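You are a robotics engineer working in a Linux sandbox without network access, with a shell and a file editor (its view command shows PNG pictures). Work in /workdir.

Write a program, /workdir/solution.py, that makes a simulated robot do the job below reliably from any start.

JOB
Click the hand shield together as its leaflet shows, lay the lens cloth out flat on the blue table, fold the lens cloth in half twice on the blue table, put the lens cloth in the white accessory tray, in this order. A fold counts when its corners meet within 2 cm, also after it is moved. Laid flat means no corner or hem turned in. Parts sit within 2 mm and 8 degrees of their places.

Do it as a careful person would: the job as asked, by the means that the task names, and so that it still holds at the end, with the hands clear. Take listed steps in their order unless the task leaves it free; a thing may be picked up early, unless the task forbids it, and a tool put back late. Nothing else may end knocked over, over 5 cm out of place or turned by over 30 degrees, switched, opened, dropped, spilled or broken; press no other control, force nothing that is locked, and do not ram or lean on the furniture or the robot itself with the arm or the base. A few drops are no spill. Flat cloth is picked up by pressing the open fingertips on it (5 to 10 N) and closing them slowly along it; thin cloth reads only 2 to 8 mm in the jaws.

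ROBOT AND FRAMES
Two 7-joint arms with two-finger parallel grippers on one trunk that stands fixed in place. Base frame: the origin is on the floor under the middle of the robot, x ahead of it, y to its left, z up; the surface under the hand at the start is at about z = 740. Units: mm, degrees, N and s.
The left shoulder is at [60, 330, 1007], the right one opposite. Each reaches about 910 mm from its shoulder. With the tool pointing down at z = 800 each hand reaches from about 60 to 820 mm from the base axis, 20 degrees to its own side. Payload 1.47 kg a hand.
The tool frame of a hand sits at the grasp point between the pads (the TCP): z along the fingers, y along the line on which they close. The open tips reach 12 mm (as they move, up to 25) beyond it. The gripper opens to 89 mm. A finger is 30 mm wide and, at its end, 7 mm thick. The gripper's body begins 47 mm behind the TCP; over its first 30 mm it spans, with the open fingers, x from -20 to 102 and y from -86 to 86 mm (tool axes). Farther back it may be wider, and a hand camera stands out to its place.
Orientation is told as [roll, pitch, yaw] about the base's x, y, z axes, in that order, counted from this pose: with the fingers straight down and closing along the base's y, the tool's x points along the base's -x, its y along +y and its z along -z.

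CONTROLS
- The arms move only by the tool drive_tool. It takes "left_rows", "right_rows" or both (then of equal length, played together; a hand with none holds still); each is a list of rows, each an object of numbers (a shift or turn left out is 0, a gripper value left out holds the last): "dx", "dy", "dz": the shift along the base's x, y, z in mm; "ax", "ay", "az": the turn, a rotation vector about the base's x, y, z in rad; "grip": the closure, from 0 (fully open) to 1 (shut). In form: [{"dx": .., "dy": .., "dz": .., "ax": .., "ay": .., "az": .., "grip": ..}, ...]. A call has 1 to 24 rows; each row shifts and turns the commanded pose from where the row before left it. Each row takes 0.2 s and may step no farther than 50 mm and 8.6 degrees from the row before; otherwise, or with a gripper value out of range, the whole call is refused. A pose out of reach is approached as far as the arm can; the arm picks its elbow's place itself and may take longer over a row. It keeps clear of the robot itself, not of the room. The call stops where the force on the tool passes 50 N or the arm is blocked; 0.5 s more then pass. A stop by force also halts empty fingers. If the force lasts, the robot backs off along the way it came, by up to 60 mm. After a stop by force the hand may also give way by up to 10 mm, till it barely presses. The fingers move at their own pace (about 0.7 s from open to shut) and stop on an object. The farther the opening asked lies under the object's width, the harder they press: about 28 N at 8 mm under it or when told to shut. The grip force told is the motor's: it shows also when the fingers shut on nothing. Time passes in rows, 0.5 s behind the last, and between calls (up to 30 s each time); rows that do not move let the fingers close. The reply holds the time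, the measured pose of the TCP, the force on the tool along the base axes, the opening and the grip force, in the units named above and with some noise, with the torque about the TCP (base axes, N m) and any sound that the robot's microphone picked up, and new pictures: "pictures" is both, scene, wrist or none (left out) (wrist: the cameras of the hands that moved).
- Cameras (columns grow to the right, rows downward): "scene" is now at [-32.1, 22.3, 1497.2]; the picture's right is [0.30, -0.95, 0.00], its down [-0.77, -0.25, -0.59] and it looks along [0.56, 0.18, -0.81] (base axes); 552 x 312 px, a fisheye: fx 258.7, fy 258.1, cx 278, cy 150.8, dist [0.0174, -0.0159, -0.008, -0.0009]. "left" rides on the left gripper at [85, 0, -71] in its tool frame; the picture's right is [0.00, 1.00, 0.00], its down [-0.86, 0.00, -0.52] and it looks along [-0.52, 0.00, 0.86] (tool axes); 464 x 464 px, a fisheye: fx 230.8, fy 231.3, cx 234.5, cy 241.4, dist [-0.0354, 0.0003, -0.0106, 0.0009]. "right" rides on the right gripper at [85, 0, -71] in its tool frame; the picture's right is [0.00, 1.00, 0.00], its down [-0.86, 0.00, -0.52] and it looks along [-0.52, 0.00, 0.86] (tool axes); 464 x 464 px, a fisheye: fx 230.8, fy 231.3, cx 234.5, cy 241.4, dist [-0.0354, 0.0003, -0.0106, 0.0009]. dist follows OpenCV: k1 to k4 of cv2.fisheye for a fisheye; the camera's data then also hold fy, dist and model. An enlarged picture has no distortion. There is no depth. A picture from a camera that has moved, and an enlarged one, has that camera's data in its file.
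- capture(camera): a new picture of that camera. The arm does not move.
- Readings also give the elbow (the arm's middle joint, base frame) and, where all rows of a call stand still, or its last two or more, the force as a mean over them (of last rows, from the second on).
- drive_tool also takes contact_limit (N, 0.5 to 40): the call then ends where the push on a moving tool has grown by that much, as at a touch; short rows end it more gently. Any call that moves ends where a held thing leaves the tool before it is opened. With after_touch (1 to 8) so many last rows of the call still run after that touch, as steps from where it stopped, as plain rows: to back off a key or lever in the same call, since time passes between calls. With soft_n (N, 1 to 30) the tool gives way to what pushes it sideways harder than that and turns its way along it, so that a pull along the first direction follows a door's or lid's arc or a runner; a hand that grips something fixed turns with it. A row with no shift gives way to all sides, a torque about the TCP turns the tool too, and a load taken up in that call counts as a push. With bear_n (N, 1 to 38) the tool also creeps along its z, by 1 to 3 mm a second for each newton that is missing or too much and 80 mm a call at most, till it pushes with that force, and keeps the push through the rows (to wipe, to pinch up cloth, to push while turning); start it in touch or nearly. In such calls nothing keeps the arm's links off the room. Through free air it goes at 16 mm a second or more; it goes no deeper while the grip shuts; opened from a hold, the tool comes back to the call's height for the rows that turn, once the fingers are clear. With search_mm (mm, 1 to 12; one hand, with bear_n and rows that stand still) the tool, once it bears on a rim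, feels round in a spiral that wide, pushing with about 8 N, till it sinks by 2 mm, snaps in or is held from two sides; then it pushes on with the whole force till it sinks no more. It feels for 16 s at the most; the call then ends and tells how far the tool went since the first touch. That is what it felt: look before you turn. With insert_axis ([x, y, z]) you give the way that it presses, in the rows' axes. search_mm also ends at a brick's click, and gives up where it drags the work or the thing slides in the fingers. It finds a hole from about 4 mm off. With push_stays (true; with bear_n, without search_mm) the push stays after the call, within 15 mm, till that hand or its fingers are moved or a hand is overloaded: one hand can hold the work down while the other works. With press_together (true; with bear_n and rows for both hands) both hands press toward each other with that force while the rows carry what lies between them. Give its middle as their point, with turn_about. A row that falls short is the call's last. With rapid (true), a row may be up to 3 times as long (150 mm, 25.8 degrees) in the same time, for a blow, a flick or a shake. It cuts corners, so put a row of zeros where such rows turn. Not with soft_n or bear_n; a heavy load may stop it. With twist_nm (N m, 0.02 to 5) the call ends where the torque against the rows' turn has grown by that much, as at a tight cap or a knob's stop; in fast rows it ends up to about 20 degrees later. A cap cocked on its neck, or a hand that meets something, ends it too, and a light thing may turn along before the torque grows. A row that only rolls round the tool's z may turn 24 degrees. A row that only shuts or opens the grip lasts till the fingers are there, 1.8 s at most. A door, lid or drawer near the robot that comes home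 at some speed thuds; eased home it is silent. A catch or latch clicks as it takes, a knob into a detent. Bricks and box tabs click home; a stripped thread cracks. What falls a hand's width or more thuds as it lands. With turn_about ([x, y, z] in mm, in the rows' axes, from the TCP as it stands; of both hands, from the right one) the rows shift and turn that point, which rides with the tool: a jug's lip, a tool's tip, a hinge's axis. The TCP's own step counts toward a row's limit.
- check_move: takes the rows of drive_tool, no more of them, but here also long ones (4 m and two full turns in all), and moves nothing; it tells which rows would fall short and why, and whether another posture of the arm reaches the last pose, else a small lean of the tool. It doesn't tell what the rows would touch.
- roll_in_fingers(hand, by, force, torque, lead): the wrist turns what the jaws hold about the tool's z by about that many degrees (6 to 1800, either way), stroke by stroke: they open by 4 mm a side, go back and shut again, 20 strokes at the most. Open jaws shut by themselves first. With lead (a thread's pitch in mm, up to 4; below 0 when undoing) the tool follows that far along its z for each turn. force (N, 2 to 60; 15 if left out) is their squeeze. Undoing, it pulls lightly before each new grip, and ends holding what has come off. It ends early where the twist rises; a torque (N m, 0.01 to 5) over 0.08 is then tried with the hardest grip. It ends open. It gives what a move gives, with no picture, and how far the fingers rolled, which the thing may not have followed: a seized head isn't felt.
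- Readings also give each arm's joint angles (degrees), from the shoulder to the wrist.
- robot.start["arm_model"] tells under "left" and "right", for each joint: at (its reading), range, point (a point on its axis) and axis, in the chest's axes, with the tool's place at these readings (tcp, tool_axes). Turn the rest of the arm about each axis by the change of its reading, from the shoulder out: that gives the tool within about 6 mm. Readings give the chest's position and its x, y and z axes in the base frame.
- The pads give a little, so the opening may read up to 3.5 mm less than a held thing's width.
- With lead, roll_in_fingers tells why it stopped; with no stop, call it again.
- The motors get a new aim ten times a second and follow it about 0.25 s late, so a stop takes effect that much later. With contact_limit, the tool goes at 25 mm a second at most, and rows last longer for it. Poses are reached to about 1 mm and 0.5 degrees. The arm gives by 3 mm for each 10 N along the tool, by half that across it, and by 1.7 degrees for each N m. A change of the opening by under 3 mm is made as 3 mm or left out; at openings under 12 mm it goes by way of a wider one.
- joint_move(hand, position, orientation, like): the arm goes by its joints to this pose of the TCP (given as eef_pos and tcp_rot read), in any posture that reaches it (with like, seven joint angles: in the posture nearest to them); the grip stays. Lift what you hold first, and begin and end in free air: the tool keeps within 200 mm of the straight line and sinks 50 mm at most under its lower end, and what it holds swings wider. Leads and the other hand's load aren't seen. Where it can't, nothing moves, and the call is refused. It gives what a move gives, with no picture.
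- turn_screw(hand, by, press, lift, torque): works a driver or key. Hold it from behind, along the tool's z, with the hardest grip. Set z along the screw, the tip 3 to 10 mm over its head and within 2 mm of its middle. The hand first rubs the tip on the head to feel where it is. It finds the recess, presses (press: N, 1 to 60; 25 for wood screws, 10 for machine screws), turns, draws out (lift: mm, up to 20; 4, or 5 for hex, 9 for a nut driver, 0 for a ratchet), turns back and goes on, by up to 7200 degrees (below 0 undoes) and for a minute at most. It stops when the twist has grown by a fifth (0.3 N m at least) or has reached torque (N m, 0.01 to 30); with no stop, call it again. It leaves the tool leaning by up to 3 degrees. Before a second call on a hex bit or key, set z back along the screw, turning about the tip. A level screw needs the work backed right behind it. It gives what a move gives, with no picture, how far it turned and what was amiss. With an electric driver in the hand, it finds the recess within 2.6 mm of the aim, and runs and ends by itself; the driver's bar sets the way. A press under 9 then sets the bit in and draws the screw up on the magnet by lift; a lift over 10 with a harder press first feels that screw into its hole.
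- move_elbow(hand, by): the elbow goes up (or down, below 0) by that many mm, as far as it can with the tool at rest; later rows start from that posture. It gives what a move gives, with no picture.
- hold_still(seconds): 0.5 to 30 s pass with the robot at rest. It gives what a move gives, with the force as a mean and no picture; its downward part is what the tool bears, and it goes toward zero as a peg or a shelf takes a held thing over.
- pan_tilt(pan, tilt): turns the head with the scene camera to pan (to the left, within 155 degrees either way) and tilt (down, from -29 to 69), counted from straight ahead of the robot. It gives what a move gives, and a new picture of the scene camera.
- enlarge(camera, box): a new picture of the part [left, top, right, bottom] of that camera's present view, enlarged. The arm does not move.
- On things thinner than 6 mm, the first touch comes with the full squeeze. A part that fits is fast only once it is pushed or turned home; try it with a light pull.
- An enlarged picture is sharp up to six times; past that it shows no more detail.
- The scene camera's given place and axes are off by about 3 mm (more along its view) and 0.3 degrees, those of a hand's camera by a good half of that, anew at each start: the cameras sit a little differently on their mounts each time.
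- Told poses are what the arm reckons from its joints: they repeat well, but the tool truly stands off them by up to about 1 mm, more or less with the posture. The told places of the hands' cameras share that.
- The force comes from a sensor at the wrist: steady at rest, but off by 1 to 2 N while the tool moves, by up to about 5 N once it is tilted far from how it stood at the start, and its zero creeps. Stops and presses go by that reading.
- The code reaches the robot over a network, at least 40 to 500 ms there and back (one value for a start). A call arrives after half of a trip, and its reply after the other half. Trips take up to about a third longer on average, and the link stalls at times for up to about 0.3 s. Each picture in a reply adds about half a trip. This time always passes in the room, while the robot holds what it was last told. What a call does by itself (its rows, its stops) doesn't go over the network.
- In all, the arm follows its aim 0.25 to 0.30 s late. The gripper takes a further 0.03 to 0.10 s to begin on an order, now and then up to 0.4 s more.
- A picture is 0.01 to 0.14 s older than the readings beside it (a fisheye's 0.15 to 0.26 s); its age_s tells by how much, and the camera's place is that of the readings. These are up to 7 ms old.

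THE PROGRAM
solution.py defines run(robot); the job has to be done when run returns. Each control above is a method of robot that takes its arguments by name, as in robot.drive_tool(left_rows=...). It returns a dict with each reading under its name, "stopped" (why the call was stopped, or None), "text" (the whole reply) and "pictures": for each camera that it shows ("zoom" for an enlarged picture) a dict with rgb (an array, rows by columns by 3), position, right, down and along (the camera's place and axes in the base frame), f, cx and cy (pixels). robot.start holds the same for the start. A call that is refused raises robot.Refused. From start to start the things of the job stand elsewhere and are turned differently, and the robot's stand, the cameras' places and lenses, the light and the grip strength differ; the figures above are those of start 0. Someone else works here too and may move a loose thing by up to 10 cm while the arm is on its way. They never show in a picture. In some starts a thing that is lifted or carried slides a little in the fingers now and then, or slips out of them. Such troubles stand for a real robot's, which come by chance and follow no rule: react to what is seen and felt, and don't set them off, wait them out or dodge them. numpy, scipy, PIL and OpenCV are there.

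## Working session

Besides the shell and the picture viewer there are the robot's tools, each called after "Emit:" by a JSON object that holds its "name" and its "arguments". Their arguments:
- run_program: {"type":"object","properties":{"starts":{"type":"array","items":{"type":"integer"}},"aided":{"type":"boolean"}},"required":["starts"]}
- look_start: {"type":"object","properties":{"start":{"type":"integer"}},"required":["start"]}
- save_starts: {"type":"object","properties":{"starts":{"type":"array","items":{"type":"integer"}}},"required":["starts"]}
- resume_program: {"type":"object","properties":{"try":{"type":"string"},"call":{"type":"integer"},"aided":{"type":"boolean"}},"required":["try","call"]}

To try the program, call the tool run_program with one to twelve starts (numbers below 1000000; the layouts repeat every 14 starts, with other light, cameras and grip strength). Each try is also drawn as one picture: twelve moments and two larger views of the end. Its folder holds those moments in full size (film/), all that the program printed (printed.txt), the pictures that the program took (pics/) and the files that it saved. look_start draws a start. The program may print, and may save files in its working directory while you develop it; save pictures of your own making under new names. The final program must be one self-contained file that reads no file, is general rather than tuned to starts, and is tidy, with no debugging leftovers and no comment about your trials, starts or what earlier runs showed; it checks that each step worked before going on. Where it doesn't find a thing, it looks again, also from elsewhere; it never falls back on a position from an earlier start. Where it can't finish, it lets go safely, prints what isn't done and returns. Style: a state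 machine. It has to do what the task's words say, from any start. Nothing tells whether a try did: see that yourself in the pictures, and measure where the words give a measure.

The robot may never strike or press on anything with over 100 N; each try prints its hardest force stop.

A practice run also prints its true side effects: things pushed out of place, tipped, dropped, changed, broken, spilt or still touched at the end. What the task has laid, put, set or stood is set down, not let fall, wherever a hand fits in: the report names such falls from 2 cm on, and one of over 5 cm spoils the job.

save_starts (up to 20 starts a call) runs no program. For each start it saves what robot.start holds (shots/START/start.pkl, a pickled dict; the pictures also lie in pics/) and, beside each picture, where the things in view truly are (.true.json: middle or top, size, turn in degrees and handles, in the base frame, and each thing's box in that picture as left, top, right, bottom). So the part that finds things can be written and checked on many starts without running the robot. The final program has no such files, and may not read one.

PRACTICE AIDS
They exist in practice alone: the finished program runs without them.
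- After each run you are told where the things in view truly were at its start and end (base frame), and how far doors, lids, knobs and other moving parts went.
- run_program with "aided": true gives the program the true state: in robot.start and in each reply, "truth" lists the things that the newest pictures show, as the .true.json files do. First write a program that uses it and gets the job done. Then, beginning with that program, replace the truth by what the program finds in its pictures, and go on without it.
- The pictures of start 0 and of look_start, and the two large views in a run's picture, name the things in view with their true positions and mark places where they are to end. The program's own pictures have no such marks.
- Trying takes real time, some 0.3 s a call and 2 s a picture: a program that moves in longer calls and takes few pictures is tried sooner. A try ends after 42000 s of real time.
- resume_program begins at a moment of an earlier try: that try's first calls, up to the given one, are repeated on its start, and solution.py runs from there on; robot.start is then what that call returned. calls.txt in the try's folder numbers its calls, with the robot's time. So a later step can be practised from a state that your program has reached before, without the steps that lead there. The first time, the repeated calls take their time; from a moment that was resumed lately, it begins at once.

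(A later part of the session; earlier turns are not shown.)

Emit:
{"name": "resume_program", "arguments": {"try": "044_start148", "call": 125, "aided": true}}

```text
start 148: the program ran to its end; ended at 250 s after 25 calls; force stops 0; side effects: hs tray was pushed out of place; picture: runs/046_start148/film.png
truly, at the start (base frame, mm): clear cover glass middle [690.0, -138.0, 759.0], turned -90.0 degrees; dark green filter glass middle [610.0, -138.0, 759.0], turned -90.0 degrees; clear cover glass middle [530.0, -138.0, 759.0], turned -90.0 degrees; yellow glass retainer middle [448.0, -138.0, 756.0], turned -90.0 degrees; black shield grip middle [434.0, 55.0, 771.0], turned 0.0 degrees; lens cloth middle [574.0, 271.0, 760.0], its own corners [[549.0, 383.0, 741.0], [624.0, 298.0, 742.0], [525.0, 169.0, 755.0], [575.0, 186.0, 791.0]], 21% lying open; blue table top [720.0, 340.0, 740.0], turned -90.0 degrees; white accessory tray top [552.0, 615.0, 744.0], turned -71.0 degrees; short kitting board middle [570.0, -20.0, 749.0], turned -90.0 degrees; hand shield middle [604.0, 58.0, 766.0], turned -90.0 degrees
truly, at the end (base frame, mm): clear cover glass middle [690.0, -138.0, 759.0], turned -90.0 degrees; dark green filter glass middle [610.0, -138.0, 759.0], turned -90.0 degrees; clear cover glass middle [530.0, -138.0, 759.0], turned -90.0 degrees; yellow glass retainer middle [448.0, -138.0, 756.0], turned -90.0 degrees; black shield grip middle [434.0, 55.0, 771.0], turned 0.0 degrees; lens cloth middle [503.0, 383.0, 741.0], its own corners [[348.0, 521.0, 752.0], [362.0, 231.0, 741.0], [658.0, 247.0, 741.0], [641.0, 540.0, 744.0]], 99% lying open; blue table top [720.0, 340.0, 740.0], turned -90.0 degrees; white accessory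 tray top [501.0, 685.0, 744.0], turned -90.0 degrees; white accessory tray middle [501.0, 685.0, 755.0], turned -90.0 degrees; short kitting board middle [570.0, -20.0, 749.0], turned -90.0 degrees; orange t-shirt middle [907.0, 707.0, 784.0], its own corners (two of the hem, then the upper outer ends) [[813.0, 699.0, 743.0], [918.0, 726.0, 742.0], [826.0, 579.0, 752.0], [838.0, 767.0, 741.0]], the middle of its top edge [1017.0, 676.0, 744.0], 12% lying open; hand shield middle [604.0, 58.0, 766.0], turned -90.0 degrees; shield leaflet middle [873.0, 232.0, 873.0], turned -88.0 degrees; folded orange t-shirt middle [616.0, 958.0, 749.0], turned -91.0 degrees; folded orange t-shirt middle [610.0, 966.0, 769.0], turned -89.0 degrees
begin t209 [[12.0, 311.0, 15.0], [19.0, 25.0, 1.0], [317.0, 40.0, 1.0], [298.0, 327.0, 15.0]]
c0 (13, 12, 0) t216 [[11.0, 312.0, 14.0], [19.0, 25.0, 1.0], [317.0, 40.0, 1.0], [298.0, 327.0, 15.0]]
c0 (12, 5, 26) t221 [[-4.0, 326.0, 14.0], [8.0, 35.0, 1.0], [303.0, 53.0, 1.0], [283.0, 339.0, 15.0]]
c0 (12, 12, 26) t226 [[-14.0, 335.0, 14.0], [-1.0, 43.0, 1.0], [295.0, 63.0, 1.0], [274.0, 348.0, 15.0]]
c0 (8, 12, 26) t235 [[-30.0, 345.0, 9.0], [-11.0, 54.0, 1.0], [284.0, 74.0, 1.0], [261.0, 360.0, 15.0]]
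c3 (20, 12, 40) t250 [[-24.0, 349.0, 12.0], [-10.0, 59.0, 1.0], [286.0, 75.0, 1.0], [269.0, 368.0, 4.0]]
```

```bash
cd /workdir/dev; wc -l *.py | tail -80 | grep -E 'core|vis|asm|cloth|tray|top|dbg|e2[5-9]|res'; cat cloth0.py
```

```text
    16 res.py
   215 top.py
    86 top_asm.py
    94 tray.py
   245 vis.py
   229 vis_029.py
# ---------------------------------------------------------------- seeing the cloth

SIDE = 300.0


def yellow(rgb):
    r, g, b = shades(rgb)
    return (g - b > 0.16 * g + 4) & (g > 0.7 * r) & (r > 0.95 * g) & ((g - b > 0.36 * g) | (r > 245))


def across(way):
    """A quarter turn to the right."""
    return np.array([way[1], -way[0]])


class Shape:
    """The cloth's outline in a plan."""

    def __init__(self, plan, allowed=True, glare=6.0):
        self.plan = plan
        r, g, b = shades(plan.rgb)
        washed_out = (r - b > -8) & (np.minimum(r, g) > max(205, 0.94 * np.percentile(g, 98))) & (glare > 10)
        sure = biggest(ndimage.binary_opening((yellow(plan.rgb) | washed_out) & plan.seen & allowed, iterations=2))
        pale = (((r - b > 4) & (g > 0.7 * r)) | (np.minimum(r, g) > 248)) & plan.seen & allowed
        self.mask = ndimage.binary_fill_holes(ndimage.binary_dilation(sure, iterations=int(glare / plan.step), mask=pale | sure))
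        self.area = self.mask.sum() * plan.step ** 2
        if self.area < 200:
            raise Trouble("the cloth is not in view")
        contours = cv2.findContours(self.mask.astype(np.uint8), cv2.RETR_EXTERNAL, cv2.CHAIN_APPROX_NONE)[0]
        self.outline = plan.place(max(contours, key=len)[:, 0])
        self.middle = self.centre_of(self.mask)

    def centre_of(self, mask):
        return np.array([self.plan.x[mask].mean(), self.plan.y[mask].mean()])

    def within(self, point, radius):
        return self.mask & (np.hypot(self.plan.x - point[0], self.plan.y - point[1]) < radius)

    def extreme(self, way, near=(0, 0), radius=np.inf):
        """The point of the outline that lies farthest along a way."""
        distance = np.linalg.norm(self.outline - near, axis=1)
        points = self.outline[distance <= max(radius, distance.min() + 10)]
        return points[np.argmax(points @ way)]

    def inward(self, tip):
        return unit(self.centre_of(self.within(tip, 45)) - tip)

    def gap(self, point):
        """How far a point lies outside the cloth."""
        return max(0.0, -cv2.pointPolygonTest(self.outline.astype(np.float32), tuple(map(float, point)), True))

    def rectangle(self):
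        """The corners of the rectangle on which the sides lie: near right, near left, far left, far right."""
        slant = wrap(cv2.minAreaRect(self.outline.astype(np.float32))[2], 90)
        for _ in range(3):
            axes = np.array([heading(slant), heading(slant + 90)])
            local = (self.outline - self.middle) @ axes.T
            ends, turns, weights = np.zeros((2, 2)), [], []
            for k, j in np.ndindex(2, 2):
                along, out = local[:, 1 - k], local[:, k]
                side = (np.abs(along) < 0.7 * np.abs(along).max()) & ((2 * j - 1) * out > 0.5 * ((2 * j - 1) * out).max())
                if side.sum() < 10:
                    raise Trouble("the cloth has no four sides")
                ends[k, j] = np.median(out[side])
                turns.append(np.polyfit(along[side], out[side], 1)[0] * (2 * k - 1))
                weights.append(float(side.sum()) ** 2)
            slant += math.degrees(np.average(turns, weights=weights))
        return np.array([self.middle + [ends[0, i], ends[1, j]] @ axes for i, j in ((0, 0), (0, 1), (1, 1), (1, 0))])

    def misfit(self, corners):
        """How far the cloth stays short of a rectangle's corners and sides, and how far it sticks out of it."""
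        sides = [self.gap(a + s * (b - a)) for a, b in zip(corners, np.roll(corners, 1, 0)) for s in np.linspace(0.15, 0.85, 12)]
        out = -min(cv2.pointPolygonTest(corners.astype(np.float32), tuple(map(float, p)), True) for p in self.outline[::3])
        return max(self.gap(corner) for corner in corners), max(sides), out

    def middles(self, corners):
        """The points of the right and the left side that lie halfway between the near and the far hem."""
        axes = np.array([unit(corners[3] - corners[0]), unit(corners[1] - corners[0])])
        ahead, aside = axes @ (self.outline - corners[0]).T
        depth, width, _ = measures(corners)
        points = []
        for inside in (aside, width - aside):
            lane = np.abs(inside - 30) < 15
            half = (np.median(ahead[lane & (ahead < depth / 2)]) + np.median(ahead[lane & (ahead > depth / 2)])) / 2
            points.append(corners[0] + [half, np.median(aside[(np.abs(ahead - half) < 25) & (inside < 40)])] @ axes)
        return points

    def foothold(self, target, opening, yaw, lean, allowed):
        """The place nearest to the target at which the low edges of both fingertips stand on the cloth."""
        plan = self.plan
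        reach = int((opening / 2 + 16) / plan.step)
        grid = np.moveaxis(np.mgrid[-reach:reach + 1, -reach:reach + 1], 0, 2) * plan.step
        ahead, aside = grid @ heading(yaw - 180) * np.sign(lean), grid @ heading(yaw + 90)
        cost = np.where(self.mask & allowed, np.hypot(plan.x - target[0], plan.y - target[1]), np.inf)
        for finger in (aside - opening / 2, -aside - opening / 2):
            sole = ((ahead >= -2) & (ahead <= 6) & (finger >= -2) & (finger <= 7)).astype(np.float32)
            cover = cv2.filter2D(self.mask.astype(np.float32), -1, sole / sole.sum(), borderType=cv2.BORDER_CONSTANT)
            cost += 90 * np.maximum(0.92 - cover, 0)
        cell = np.unravel_index(cost.argmin(), cost.shape)
        if np.isinf(cost[cell]):
            raise Trouble("the fingertips find no room on the cloth")
        return np.array([plan.x[cell], plan.y[cell]])


def measures(corners):
    """A rectangle's depth, width and slant."""
    return length(corners[3] - corners[0]), length(corners[1] - corners[0]), bearing(corners[3] - corners[0])


def hem_near(pic, point, outward):
    """Where a close picture shows the hem that passes near a point."""
    outs, asides = np.arange(-14, 14, 0.2), np.arange(-16, 17.0)
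    spots = at(point, TABLE + 1.5) + outs[:, None, None] * at(outward, 0) + asides[:, None] * at(across(outward), 0)
    r, _, b = (shade.reshape(spots.shape[:2]) for shade in colours(pic, spots.reshape(-1, 3)))
    fall = -ndimage.gaussian_filter1d(r - b, 2, axis=0, order=1)
    out = np.median(outs[fall.argmax(0)])
    return point + out * outward if np.median(fall.max(0)) > 3 and abs(out) < 9 else point


class OpenCorner:
    """Where the layers of the folded cloth end at its open corner, from a close view."""

    def __init__(self, shape, outward):
        plan, self.outward = shape.plan, outward
        sigma, millimetre = 0.45 / plan.step, round(1 / plan.step)
        xx, yy, xy = (ndimage.gaussian_filter(plan.rgb.astype(np.float32), (sigma, sigma, 0), order=order)
                      for order in ((2, 0, 0), (0, 2, 0), (1, 1, 0)))
        hems = (np.abs(xx + yy) / 2 + np.hypot((xx - yy) / 2, xy)).sum(2)
        layer = biggest(ndimage.binary_opening(shape.mask & (hems < 2.6 * np.median(hems[shape.mask])), iterations=millimetre))
        if not layer.any():
            raise Trouble("the top layer is not to be made out")
        spots = np.column_stack([plan.x[layer], plan.y[layer]])
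        tip = spots[np.argmax(spots @ outward)]
        sides = np.array([heading(bearing(outward) + side) for side in (-45, 45)])
        beyond = ((spots[np.linalg.norm(spots - tip, axis=1) < 30] - tip) @ sides.T).max(0)
        self.curl = max(0.0, beyond.sum() * math.sqrt(0.5) - 4)
        self.top = tip + 2 * outward + (beyond @ sides if self.curl else 0)
        out = shape.outline @ outward
        peaks = shape.outline[(out == ndimage.maximum_filter1d(out, 6 * millimetre + 1, mode="wrap")) & (out > out.max() - 24)]
        self.lower = [peak for peak in peaks if 5 < length(peak - self.top) < 45]

    @property
    def scatter(self):
        """How far apart the corners lie."""
        corners = [self.top - 2.5 * self.curl * self.outward, *(self.lower or [self.top])]
        return max(length(a - b) for a in corners for b in corners)

    @property
    def shortfall(self):
        """The way from the top layer's corner to the others."""
        return np.mean(self.lower or [self.top], 0) - self.top


# ---------------------------------------------------------------- handling cloth

TIP = 25.0
WRIST_REACH = 622.0


def stance(tip, yaw, lean=0.0, toward=0.0):
    """How a hand stands: the middle of its fingertips, its yaw, and its lean as a vector."""
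    return np.r_[tip, yaw, lean * heading(toward)]


def shifted(place, dx=0.0, dy=0.0, dz=0.0):
    return place + [dx, dy, dz, 0, 0, 0]


def axes_at(place):
    return tool(place[3], length(place[4:]), bearing(place[4:]))


def azimuth(arm, point):
    return bearing(np.asarray(point[:2]) - arm.model.shoulder[:2])


def wrist_distance(arm, tip, along):
    flange = tip - 272 * along - arm.model.shoulder
    return length(flange - 76 * unit(flange - along * (flange @ along)))


def pose_at(arm, place):
    """The tool's position and axes for a stance, leant outward as far as the reach asks for."""
    best = None
    for extra in range(70):
        axes = axes_at(place + np.r_[0, 0, 0, 0, extra * heading(azimuth(arm, place))])
        distance = wrist_distance(arm, place[:3], axes[:, 2])
        if best is None or distance < best[0] - 0.3:
            best = distance, axes
        if distance <= WRIST_REACH:
            break
    return place[:3] - TIP * best[1][:, 2], best[1]


def tip_of(arm):
    return arm.aim + TIP * arm.aim_axes[:, 2]


def stance_from(tip, axes, yaw):
    """The stance with these axes, its yaw told within half a turn of this one."""
    lean, toward = math.degrees(math.acos(min(1, -axes[2, 2]))), bearing(axes[:, 2])
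    upright = turn(at(heading(toward - 90), 0), -lean) @ axes[:, 0]
    return stance(tip, yaw + wrap(bearing(upright) + 180 - yaw), lean, toward)


def stance_of(arm, yaw=230.0):
    return stance_from(tip_of(arm), arm.aim_axes, yaw)


def footing(arm, contact, yaw, lean):
    """The stance in which the low edge of the fingertips stands on the contact. A positive lean raises the camera."""
    ways = [(yaw, lean)]
    if lean > 0:  # for more reach, it leans farther and then turns outward
        swing = np.clip(wrap(azimuth(arm, contact) + 180 - yaw), -15, 15)
        ways += [(yaw, more) for more in range(lean + 1, 49)] + [(yaw + share * swing, 48) for share in np.linspace(0, 1, 16)]
    for yaw, lean in ways:
        place = stance(at(contact, TABLE) + 14 * np.sign(lean) * tool(yaw, lean, yaw - 180)[:, 0], yaw, lean, yaw - 180)
        if wrist_distance(arm, place[:3], axes_at(place)[:, 2]) <= WRIST_REACH - 1:
            break
    return place


def follow(paths, speed=220.0, opening=None, **options):
    """Take each hand through its stances, the hands in step."""
    plan = {arm: [] for arm in paths}
    last = {arm: stance_of(arm, path[0][3]) for arm, path in paths.items()}
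    for goals in zip(*paths.values()):
        legs = {arm: goal - last[arm] for arm, goal in zip(paths, goals)}
        count = max(math.ceil(max(length(leg[:3]) / (0.2 * speed), length(leg[3:]) / 7.8, 1)) for leg in legs.values())
        for share in np.arange(1, count + 1) / count:
            poses = {arm: pose_at(arm, last[arm] + share * leg) for arm, leg in legs.items()}
            parts = max(math.ceil(max(length(position - arm.aim) / 49.5, length(rotvec(axes @ arm.aim_axes.T)) / 0.148, 1))
                        for arm, (position, axes) in poses.items())
            for arm, pose in poses.items():
                plan[arm] += arm.rows(*pose, opening, count=parts)
        last = dict(zip(paths, goals))
    return next(iter(paths)).rig.drive(plan, **options)


def poised(place, opening, height=4.0):
    """The stance that holds the opened fingertips so high over their place; they shorten as they open."""
    short = TIP - np.interp(opening, [0, 28, 51, 63, 75, 88], [24.7, 25.2, 22.9, 20.6, 17.6, 12.6])
    return shifted(place, *(short * axes_at(place)[:, 2] + height * UP))


def press(plan, force):
    """Bear down on the table while the rows play."""
    next(iter(plan)).rig.drive(plan, bear_n=force, insert_axis=[0, 0, -1])


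def press_evenly(arms, force):
    """Bear down with open fingers, and tilt each hand until its two fingertips share the load."""
    unloaded = {arm: (arm.force, arm.torque) for arm in arms}
    press({arm: 3 * [{}] for arm in arms}, force)
    for _ in range(2):
        plan = {}
        for arm, (no_force, no_torque) in unloaded.items():
            load, side = arm.force - no_force, unit(at(arm.axes[:, 1], 0))
            axis = np.cross(UP, side)
            off_centre = ((TABLE - arm.position[2]) * (load @ side) - (arm.torque - no_torque) @ axis) / max(load[2], 4)
            if abs(off_centre) > 3:
                plan[arm] = arm.rows(axes=turn(axis, np.clip(-off_centre / 30, -1, 1)) @ arm.aim_axes) + 3 * [{}]
        if plan:
            press({arm: plan.get(arm, []) for arm in arms}, force)


def reaches(arm, point):
    """Whether the hand can stand on a point of the table."""
    place = footing(arm, point, 180 + azimuth(arm, point), 47)
    return wrist_distance(arm, place[:3], axes_at(place)[:, 2]) <= WRIST_REACH + 3


def has_cloth(arm):
    return 0.25 < arm.opening < 20 and arm.reading("grasp_force") > 1


def settle(places, opening):
    """Bring the opened fingertips down to just over their places."""
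    follow({arm: [poised(place, opening, 28), poised(place, opening)] for arm, place in places.items()}, opening=opening)


def shut(arms):
    arms[0].rig.drive({arm: [{"grip": 1.0}, {}] for arm in arms})


def pinch(places, opening):
    """Press the open fingertips on the cloth, close them along it and lift a little: the hands that have got too little."""
    arms = list(places)
    settle(places, opening)
    press_evenly(arms, 8)
    with suppress(Slip):
        shut(arms)
        arms[0].rig.drive({arm: arm.rows(arm.aim + 12 * UP, count=2) for arm in arms})
    for arm in arms:
        arm.sync()
    return [arm for arm in arms if arm.opening < 1.2]


def rub(arm, place, opening, shift, spin=0.0, force=3.0):
    """Press lightly on the cloth, and move what the fingers stand on."""
    follow({arm: [shifted(place, dz=60)]}, opening=opening)
    settle({arm: place}, opening)
    press({arm: 3 * [{}]}, force)
    press({arm: arm.rows(arm.aim + at(shift, 0), turn(UP, spin) @ arm.aim_axes, speed=90 if length(shift) > 20 else 25) + [{}]}, force)
    arm.move(arm.aim + 35 * UP)


def let_go(arms, opening=26.0):
    """Open a little, draw the fingers off along themselves and rise."""
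    arms[0].rig.drive({arm: arm.rows(opening=opening) + [{}] + arm.rows(arm.aim - 30 * arm.aim_axes[:, 2], speed=80)
                       + arm.rows(arm.aim + 40 * UP) for arm in arms})


def look_over(arm, point, height):
    """Hold the hand's camera high over a point."""
    for lean in (6, 12, 20, 28, 36):
        axes = tool(180, lean, 0)
        position = at(point, TABLE + height) - axes @ CAMERA_IN_TOOL + [0.7 * height * math.tan(math.radians(8 - lean)), 0, 0]
        if wrist_distance(arm, position + TIP * axes[:, 2], axes[:, 2]) <= WRIST_REACH:
            break
    arm.travel(position, axes)
    return arm.look()
```

```bash
cd /workdir/dev; cat cloth.py
```

```text
# ---------------------------------------------------------------- the lens cloth

class Cloth:
    """Spreading the lens cloth, folding it and drawing it into the tray."""

    def __init__(self, rig, zone, tray):
        self.rig, self.zone, self.tray, self.left, self.right = rig, zone, tray, rig.left, rig.right
        self.outward = azimuth(self.right, zone(60, 60))
        self.shape, self.corners, self.slack = None, None, 0

    # ---- looking

    def clear_right(self):
        """Take the right hand out of the picture and out of the left arm's way."""
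        now, zone = stance_of(self.right), self.zone
        if now[1] > zone(0, -200)[1] or now[2] < TABLE + 200:
            follow({self.right: [shifted(now, dy=-25, dz=max(0, TABLE + 115 - now[2])), stance(zone(10, -150, 150), now[3], 15, 90)]})
            self.right.travel(*pose_at(self.right, stance(zone(10, -230, 250), 225)))

    def survey(self):
        """Find the cloth's outline from high up, and the rectangle that it fills, if there is one."""
        for u, v in ((170, 195), (130, 420), (120, 60)):
            plan = Plan(look_over(self.left, self.zone(u, v), 350), self.zone(u, v), 235, TABLE + 2)
            with suppress(Trouble):
                self.shape = Shape(plan, (plan.y > self.zone(0, -25)[1]) & (plan.x > self.zone(-25, 0)[0]))
                if self.shape.area > 5000:
                    break
        else:
            raise Trouble("the cloth is not in sight")
        self.corners = None
        with suppress(Trouble):
            corners = self.shape.rectangle()
            if abs(self.shape.area / np.prod(measures(corners)[:2]) - 1) < 0.13:
                self.corners = corners

    def see(self, arm, point, half):
        """The cloth round a point, as this hand's camera shows it from nearby."""
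        arm.drive(STILL[:1])
        close = half < 80
        plan = Plan(arm.look(square(point, half, TABLE) if close else None), point, half + 10, TABLE + 2, 0.5 if close else 1.0)
        free = (plan.y > self.zone(0, 3)[1]) & (plan.x > self.zone(-12, 0)[0]) & (self.tray.distance(np.dstack([plan.x, plan.y])) > 0)
        return Shape(plan, free if close else plan.y > self.zone(0, 3)[1], 20 if close else 6)

    def fills(self, depths, widths, slack):
        """Whether the cloth fills a rectangle with sides in these ranges."""
        if self.corners is None:
            return False
        depth, width, _ = measures(self.corners)
        return depths[0] <= depth <= depths[1] and widths[0] <= width <= widths[1] and np.less(self.shape.misfit(self.corners), slack).all()

    @property
    def overhangs(self):
        return self.shape.outline[:, 0].min() < self.zone(-3, 0)[0]

    @property
    def spread_out(self):
        return self.shape.area > 0.5 * SIDE ** 2 and self.fills((170, 320), (215, 320), 50)

    @property
    def flat(self):
        slack = self.slack
        return self.fills((293 - slack, 305), (288 - slack, 303), (9 + slack, 7 + slack / 2, 7 + slack / 2)) and not self.overhangs

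    @property
    def halved(self):
        return self.fills((289, 304), (140, 154), (14, 10, 10))

    @property
    def quartered(self):
        return self.fills((135, 172), (135, 172), 22)

    @property
    def side_turned_in(self):
        return not self.fills((225, 320), (280, 308), (30, 20, 20))

    @property
    def placed(self):
        """Whether the spread cloth lies where both hands can work on it."""
        corners = self.corners
        grasp = (corners[0] + corners[3]) / 2 + [0, 14] if self.flat else corners[0] + 16
        return (not self.overhangs and reaches(self.right, grasp) and abs(measures(corners)[2]) < 18
                and (corners > self.zone(0, 12)).all() and (corners < self.zone(350, 385)).all())

    @property
    def stowed(self):
        pic = self.tray.find()
        self.shape = Shape(Plan(pic, self.tray.pose.origin, 200, TABLE + 8), glare=2)
        self.corners = self.shape.rectangle()
        return self.quartered and self.tray.distance(self.shape.outline).max() < 0

    # ---- holding

    @property
    def span(self):
        return length(tip_of(self.left) - tip_of(self.right))

    def check_hold(self, arms):
        if not all(map(has_cloth, arms)):
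            raise Slip("the cloth has slipped from the fingers")

    def both(self, pairs, speed=220.0):
        """Take the right and the left hand through pairs of stances."""
        follow({self.right: [pair[0] for pair in pairs], self.left: [pair[1] for pair in pairs]}, speed)

    def lifted(self, by):
        return [shifted(stance_of(arm), dz=by) for arm in (self.right, self.left)]

    def foothold(self, arm, shape, target, opening, yaw, lean):
        """The stance for a pinch near a target, with the fingers clear of the front edge, the board and the tray."""
        places = np.dstack([shape.plan.x, shape.plan.y])
        soles = np.array([places + side * (opening / 2 + 8) * heading(yaw + 90) for side in (-1, 0, 1)])
        soles = np.concatenate([soles, soles + 30 * np.sign(lean) * heading(yaw - 180)])
        rim = self.tray.distance(soles)
        room = (soles[:3, ..., 0].min(0) > self.zone(4, 0)[0]) & (soles[..., 1].min(0) > self.zone(0, 11)[1])
        room &= (rim.min(0) > 10) | (rim.max(0) < -14)
        return footing(arm, shape.foothold(target, opening, yaw, lean, room), yaw, lean)

    def take_corners(self, goals):
        """Pinch corners after a closer look. Goals tell for each hand the corner, the way into the cloth, its yaw and its lean."""
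        for opening in (41, 48, 56):
            follow({arm: [shifted(footing(arm, tip + 25 * inward, yaw, lean), dz=95)] for arm, (tip, inward, yaw, lean) in goals.items()},
                   opening=opening)
            places = {}
            for arm, (tip, inward, yaw, lean) in goals.items():
                shape = self.see(arm, tip + 15 * inward, 60)
                tip = shape.extreme(-inward, tip, 40)
                places[arm], goals[arm] = self.foothold(arm, shape, tip, opening, yaw, lean), (tip, shape.inward(tip), yaw, lean)
            goals = {arm: goals[arm] for arm in pinch(places, opening)}
            if not goals:
                return
        raise Trouble("the fingers have not caught the corner")

    def corner(self, way):
        """The outline's corner toward a bearing, and the way into the cloth from there."""
        tip = self.shape.extreme(heading(way))
        return tip, self.shape.inward(tip)

    def set_down(self):
        """Bring what the hands hold over the table, let go of it and take the right hand away."""
        held = {arm: stance_of(arm) for arm in self.rig.arms if has_cloth(arm)}
        if held:
            ahead = max(0, self.zone(270, 0)[0] - max(place[0] for place in held.values()))
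            follow({arm: [shifted(place, dz=max(0, TABLE + 50 - place[2])), shifted(place, ahead, dz=TABLE + 48 - place[2])]
                    for arm, place in held.items()}, 170)
        low = [arm for arm in self.rig.arms if tip_of(arm)[2] < TABLE + 80]
        if low:
            let_go(low, 45)
        self.clear_right()

    # ---- spreading

    def pair(self, u, v, height, span, lean, yaws=(0, 180)):
        """The stances of the two hands with a hem between them along the front edge."""
        lean = min(lean, np.interp(self.zone.origin[0], [325, 365], [45, 27]))  # close to the trunk, it keeps the arms apart
        return (stance(self.zone(u, v, height), 180 + self.outward + yaws[0], lean, self.outward),
                stance(self.zone(u, v + span, height), yaws[1]))

    def stretch(self):
        """Move the left hand away from the right until the hem between them is taut."""
        left = self.left
        self.check_hold(self.rig.arms)
        taut = left.move(left.aim + [0, max(262 - self.span, 1), 0], speed=60, contact_limit=3.0)["stopped"]
        return self.span - (6 if taut else 0)

    def comb(self, taut=True, yaws=(0, 180), far=290):
        """Hang the cloth beyond the front edge and draw it over that edge, which opens what is turned in."""
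        span = np.clip(self.span - 8, 175, 255 if taut else 320)
        self.both([self.pair(20, 55, 290, span, 42, yaws), self.pair(-48, 55, 285, span, 45, yaws)])
        span = self.stretch() if taut else span
        self.both([self.pair(*step, span, lean, yaws) for *step, lean in ((-48, 50, 100, 42), (0, 45, 58, 30), (far, 40, 48, 25))], 170)
        self.check_hold(self.rig.arms)
        return span

    def loose_end(self, other, toward):
        """The stance for a pinch at the cloth's outermost end, at the one across from it, or at the one toward a bearing."""
        shape, zone = self.shape, self.zone
        out = shape.outline - shape.middle
        reach = np.linalg.norm(out, axis=1) - np.maximum(shape.outline[:, 0] - zone(275, 0)[0], 0)
        if other:
            reach[out @ out[reach.argmax()] > 0] = 0
        tip = shape.outline[reach.argmax()] if toward is None else shape.extreme(heading(toward))
        if shape.area > 0.57 * SIDE ** 2:  # held at a corner, it would hang with two corners together
            tip = shape.extreme(across(unit(shape.middle - tip)), tip, 85)
        places = [self.foothold(self.left, shape, tip, 42, yaw, lean) for yaw in range(120, 300, 30) for lean in (8, -8)]
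        return min(places, key=lambda place: length(place[:2] - tip) + max(0, place[0] + 105 * heading(place[3] - 180)[0] - zone(370, 0)[0]))

    def trail(self, other, toward):
        """Lift the cloth by a loose end and draw it over the front edge, so that a corner comes last."""
        left, zone, place = self.left, self.zone, self.loose_end(other, toward)
        follow({left: [shifted(place, dz=110)]}, opening=42)
        if pinch({left: place}, 42):
            raise Trouble("the fingers have not caught the cloth")
        follow({left: [shifted(place, dz=220)] + [stance(zone(*step), 180) for step in (
            (0, 70, 400), (-60, 30, 380), (-60, 25, 140), (0, 25, 60), (195, 90, 60))]})
        self.check_hold([left])

    def take_tail(self):
        """Draw the trailing cloth on until its last corner lies on the table, and take that with the right hand."""
        left, right, zone = self.left, self.right, self.zone
        follow({right: [stance(zone(*step), 180 + self.outward, 35, self.outward) for step in ((-10, -100, 150), (0, 15, 115))]}, opening=45)
        for _ in range(7):
            shape = self.see(right, zone(80, 95), 120)
            tip = shape.outline[np.argmax(np.linalg.norm(shape.outline - tip_of(left)[:2], axis=1))]
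            short = shape.outline[:, 0].min() < zone(14, 0)[0]
            if not short and tip[1] > zone(0, 30)[1]:
                break
            step = at(28 * heading(25 if short else 70), 36 if short else 0)
            follow({left: [shifted(stance_of(left), *step)]}, 120)
        self.check_hold([left])
        distance, height = length(tip - tip_of(left)[:2]), tip_of(left)[2] - TABLE
        if distance < 145 or distance + 0.75 * height < 235 or not reaches(right, tip + 18 * shape.inward(tip)):
            raise Trouble("no corner trails within reach")
        self.take_corners({right: (tip, shape.inward(tip), 180 + self.outward, 25)})
        if right.opening > 2.65:
            raise Trouble("more than one corner trails")

    def take_next_corner(self):
        """Comb the cloth out, and change the left hand over to the corner that then trails."""
        self.both([self.lifted(50)])
        self.comb(taut=False)
        let_go([self.left], 45)
        self.survey()
        tip, inward = self.corner(-165)
        distance = length(tip - tip_of(self.right)[:2])
        if distance < 135:
            raise Trouble("the cloth is still doubled")
        if distance < 195:
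            follow({self.right: [shifted(stance_of(self.right), dy=-10, dz=85)]})
        self.take_corners({self.left: (tip, inward, 180 + np.clip(bearing(inward), -60 if distance > 195 else 0, 45), 12)})
        follow({self.left: [shifted(stance_of(self.left), dy=max(0, 200 - distance), dz=30)]})

    def spread(self):
        """Comb the cloth out from two neighbouring corners and leave it on the table."""
        self.both([self.lifted(50)])
        self.comb()
        self.set_down()

    def lay_back(self, dab):
        """Lift the cloth by its near corners, lay it toward the robot and let them hang over the front edge.

        With dab, the far hem is first laid down the other way round, which opens it where it is turned under.
        """
        slant, yaws = measures(self.corners)[2], (0, 135)
        self.take_corners({self.right: (*self.corner(slant - 135), 180 + self.outward, 20), self.left: (*self.corner(slant + 135), 135, 12)})
        span = self.span - 4
        self.both([self.lifted(40)])
        self.both([self.pair(150, 48, 220, span, 25, yaws), self.pair(235, 48, 315, span, 25, yaws)])
        span = self.stretch()
        if dab:
            self.both([self.pair(*step, span, 25, yaws) for step in ((90, 48, 310), (140, 48, 270), (250, 48, 140))], 150)
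            self.rig.drive({self.left: STILL * 4})
        self.both([self.pair(275, 48, 315, span, 25, yaws)])
        self.both([self.pair(*step, span, lean, yaws) for *step, lean in ((220, 48, 280, 25), (0, 52, 58, 33), (-48, 52, 14, 38))], 150)
        self.rig.drive({arm: arm.rows(opening=45) + STILL[:1] + arm.rows(arm.aim + [-8, 0, 90]) for arm in self.rig.arms})
        self.clear_right()

    def turn_round(self):
        """Lift the cloth by its right side and comb it out from there, which turns it by a quarter."""
        slant = measures(self.corners)[2]
        self.take_corners({self.right: (*self.corner(slant - 135), 170 + self.outward, 20), self.left: (*self.corner(slant - 45), 135, 12)})
        span = self.span - 12
        right = stance(self.zone(30, 50, 250), 190 + self.outward, 40, self.outward)
        self.both([self.lifted(120), (right, stance(right[:3] + at(span * heading(45), 0), 180))])
        self.comb(yaws=(15, 225), far=285)
        self.set_down()

    def slide(self):
        """Slide the spread cloth to the middle of the zone, drawing it on the line that also turns it straight."""
        depth, width, slant = measures(self.corners)
        axes, centre = np.array([heading(slant), heading(slant + 90)]), self.corners.mean(0)
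        hidden = max(0, SIDE - 6 - depth) if self.overhangs else 0
        shift = self.zone(22 + depth / 2 + hidden, 36 + width / 2) - centre
        moment = -math.radians(slant) * (0.38 * SIDE) ** 2
        if length(shift) < abs(moment) / 190:
            shift = abs(moment) / 190 * unit(shift + [10, 0])
        line = centre + np.clip(moment / length(shift), -95, 95) * across(unit(shift)) + np.arange(200.0)[:, None] * unit(shift)
        beyond = np.maximum(np.abs((line - centre) @ axes.T) - [depth / 2 - 28, width / 2 - 50], 0).sum(1)
        contact = line[np.flatnonzero(beyond <= beyond.min())[-1]]
        contact = np.maximum(contact, self.zone(22, 60))
        rub(self.left, stance(at(contact, TABLE), 180 + slant), 70, shift + math.radians(slant) * across(contact - centre), -slant)

    # ---- folding

    def crease(self, grip, u, v, height, way=90.0, pitch=90.0, roll=0.0):
        """The stances of the two hands that hold a crease from this point of the zone along a bearing."""
        span, pitches = grip
        return [stance_from(at(self.zone(u, v) + far * heading(way), TABLE + height + 14 * math.sin(math.radians(abs(lean)))),
                            turn(at(heading(way), 0), roll) @ tool(way + 180, lean, way), way + 180)
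                for far, lean in ((0, min(pitch, pitches[0])), (span, pitches[1]))]

    def hang(self, way, v):
        """Lift the crease and draw the two halves over the front edge. Tells the hands' distance and their leans."""
        held = self.lifted(0)
        grip = length(held[1][:2] - held[0][:2]) - 2, [place[4:] @ heading(way) for place in held]
        self.both([self.lifted(135), self.crease(grip, 60, v, 160), self.crease(grip, -48, v, 155)], 140)
        self.check_hold(self.rig.arms)
        self.both([self.crease(grip, -48, v, 85), self.crease(grip, 15, v, 68)], 110)
        return grip

    def fold_once(self):
        """Lift the cloth by both ends of its middle line, lay the halves on each other and swing them round to the board."""
        right, left = self.right, self.left
        a, b = self.shape.middles(self.corners)
        line, way = unit(b - a), bearing(b - a)
        places = {right: footing(right, a + 14 * line, way + 180, 30), left: footing(left, b - 8 * line, way + 180, -12)}
        follow({arm: [shifted(place, dz=110)] for arm, place in places.items()})
        if pinch(places, 40):
            raise Trouble("the fingers have not caught the cloth")
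        grip = self.hang(way, 95)
        self.both([self.crease(grip, *step) for step in (
            (55, 95, 45, 84), (70, 95, 28, 70), (72, 95, 20, 55, 40), (68, 90, 16, 42, 36, 10),
            (66, 83, 14, 30, 30, 18), (66, 70, 12, 17, 20, 22), (56, 60, 11, 10, 15, 22), (44, 48, 10, 7, 12, 22))], 130)
        let_go(self.rig.arms)
        self.clear_right()

    def refold(self):
        """Lift the strip by the ends of its crease, so that its halves hang out smooth, and lay it down as before."""
        def hold(u, v, height, way, lean=22):
            near = self.zone(u, v, height)
            return (stance(near, self.outward + 168 + way / 3, min(lean, np.interp(self.zone.origin[0], [325, 365], [45, 27])), self.outward),
                    stance(near + at(span * heading(way), 0), 128 + way, 8, way - 52))

        slant = measures(self.corners)[2]
        self.take_corners({self.right: (*self.corner(slant - 135), 170 + self.outward, 20), self.left: (*self.corner(slant - 45), 135, 12)})
        span = self.span - 8
        self.both([self.lifted(120), hold(40, 60, 175, 45, 35), hold(-48, 87, 170, 90, 45)], 170)
        span = self.stretch()
        self.both([hold(-48, 87, 85, 90, 42), hold(15, 87, 68, 90, 35)], 110)
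        self.both([hold(*step) for step in ((55, 87, 48, 84), (70, 87, 32, 70), (72, 87, 25, 55), (68, 82, 22, 42), (66, 75, 20, 30),
                                            (66, 62, 18, 17), (56, 52, 16, 10), (44, 42, 15, 7))], 130)
        let_go(self.rig.arms)
        self.clear_right()

    def fold_again(self):
        """The same with the strip, which is laid straight ahead. Only at the very hem do the fingers catch both layers."""
        right, left = self.right, self.left
        a, b = self.shape.middles(self.corners)
        line, way = unit(b - a), bearing(b - a)
        place, over = footing(right, a + max(14, self.zone(0, 60)[1] - a[1]) * line, way + 180, 47), footing(left, b, way + 180, 3)
        follow({right: 2 * [shifted(place, dz=110)], left: [shifted(over, dz=130), shifted(over, dz=30)]}, opening=40)
        left.drive(STILL[:1])
        hem = hem_near(left.look(square(b, 30, TABLE)), b, line)
        if pinch({right: place, left: footing(left, hem - 5 * line, way + 180, -12)}, 40):
            raise Trouble("the fingers have not caught the cloth")
        grip = self.hang(way, 55)
        self.both([self.crease(grip, 130, 55, 26), self.crease(grip, 178, 55, 11)], 110)
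        let_go(self.rig.arms)
        self.clear_right()

    def open_corner(self, in_tray):
        """Look closely at the corner of the folded cloth where its own four corners meet."""
        floor, (near, far) = TABLE + 3 * in_tray, self.corners[[1, 3]]
        outward, axes = (unit(far - near), tool(180)) if in_tray else (unit(near - far), tool(270))
        tip = self.shape.extreme(outward)
        self.left.travel(at(tip + 70 * outward, floor + 150) - axes @ CAMERA_IN_TOOL, axes, 0)
        centre = tip - 20 * outward
        plan = Plan(self.left.look(square(centre, 34, floor)), centre, 34, floor + 3, 0.3)
        return OpenCorner(Shape(plan, glare=0.5 if in_tray else 20), outward)

    def smooth(self, corner, in_tray, force=3.0):
        """Push the top layer's corner toward the others, and stroke it flat."""
        left, floor = self.left, TABLE + 3 * in_tray
        if length(corner.shortfall) > 7:
            rub(left, stance(at(corner.top - 30 * corner.outward, floor + 4), 225), 0, corner.shortfall, force=force)
        goal = corner.top + corner.shortfall
        follow({left: [stance(at(goal - out * corner.outward, floor + height), 225) for out, height in ((45, 30), (45, 7), (6, 7))]}, 100)
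        press({left: STILL}, 3)
        left.move(left.aim + 50 * UP)

    def stow(self):
        """Draw the folded cloth by its closed corner, which ties all layers, round to the tray and in along its diagonal."""
        left, zone, tray = self.left, self.zone, self.tray.pose
        way = bearing(self.corners[3] - self.corners[1])
        place = footing(left, self.corners[3] - 27 * heading(way), way + 180, -6)
        left.travel(*pose_at(left, shifted(place, dz=90)))
        if pinch({left: place}, 46):
            raise Trouble("the fingers have not caught the cloth")
        entry = heading(tray.yaw + 135)
        start, end = place[:2], tray.origin[:2] + 58 * entry
        knots = np.array([start, start + 95 * heading(way + 50), zone(305, 150), zone(305, 290), end - 250 * entry, end])
        points = interpolate.BSpline([0, 0, 0, 0, 0.35, 0.6, 1, 1, 1, 1], knots, 3)(np.linspace(0, 1, 33))
        path = []
        for before, point in zip(points, points[1:]):
            way += math.degrees(length(point - before) / 121 * math.sin(math.radians(bearing(point - before) - way)))
            height = np.interp(length(point - end), [0, 110, 190, 260, 330], [18, 36, 50, 50, 24])
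            path.append(stance(at(point, TABLE + height), way + 180, 6, way + 180))
        follow({left: path}, 160)
        self.check_hold([left])
        press({left: [{}, {}, {"grip": grip_for(50)}, {}]}, 3)
        left.move(left.aim + 80 * UP)
```

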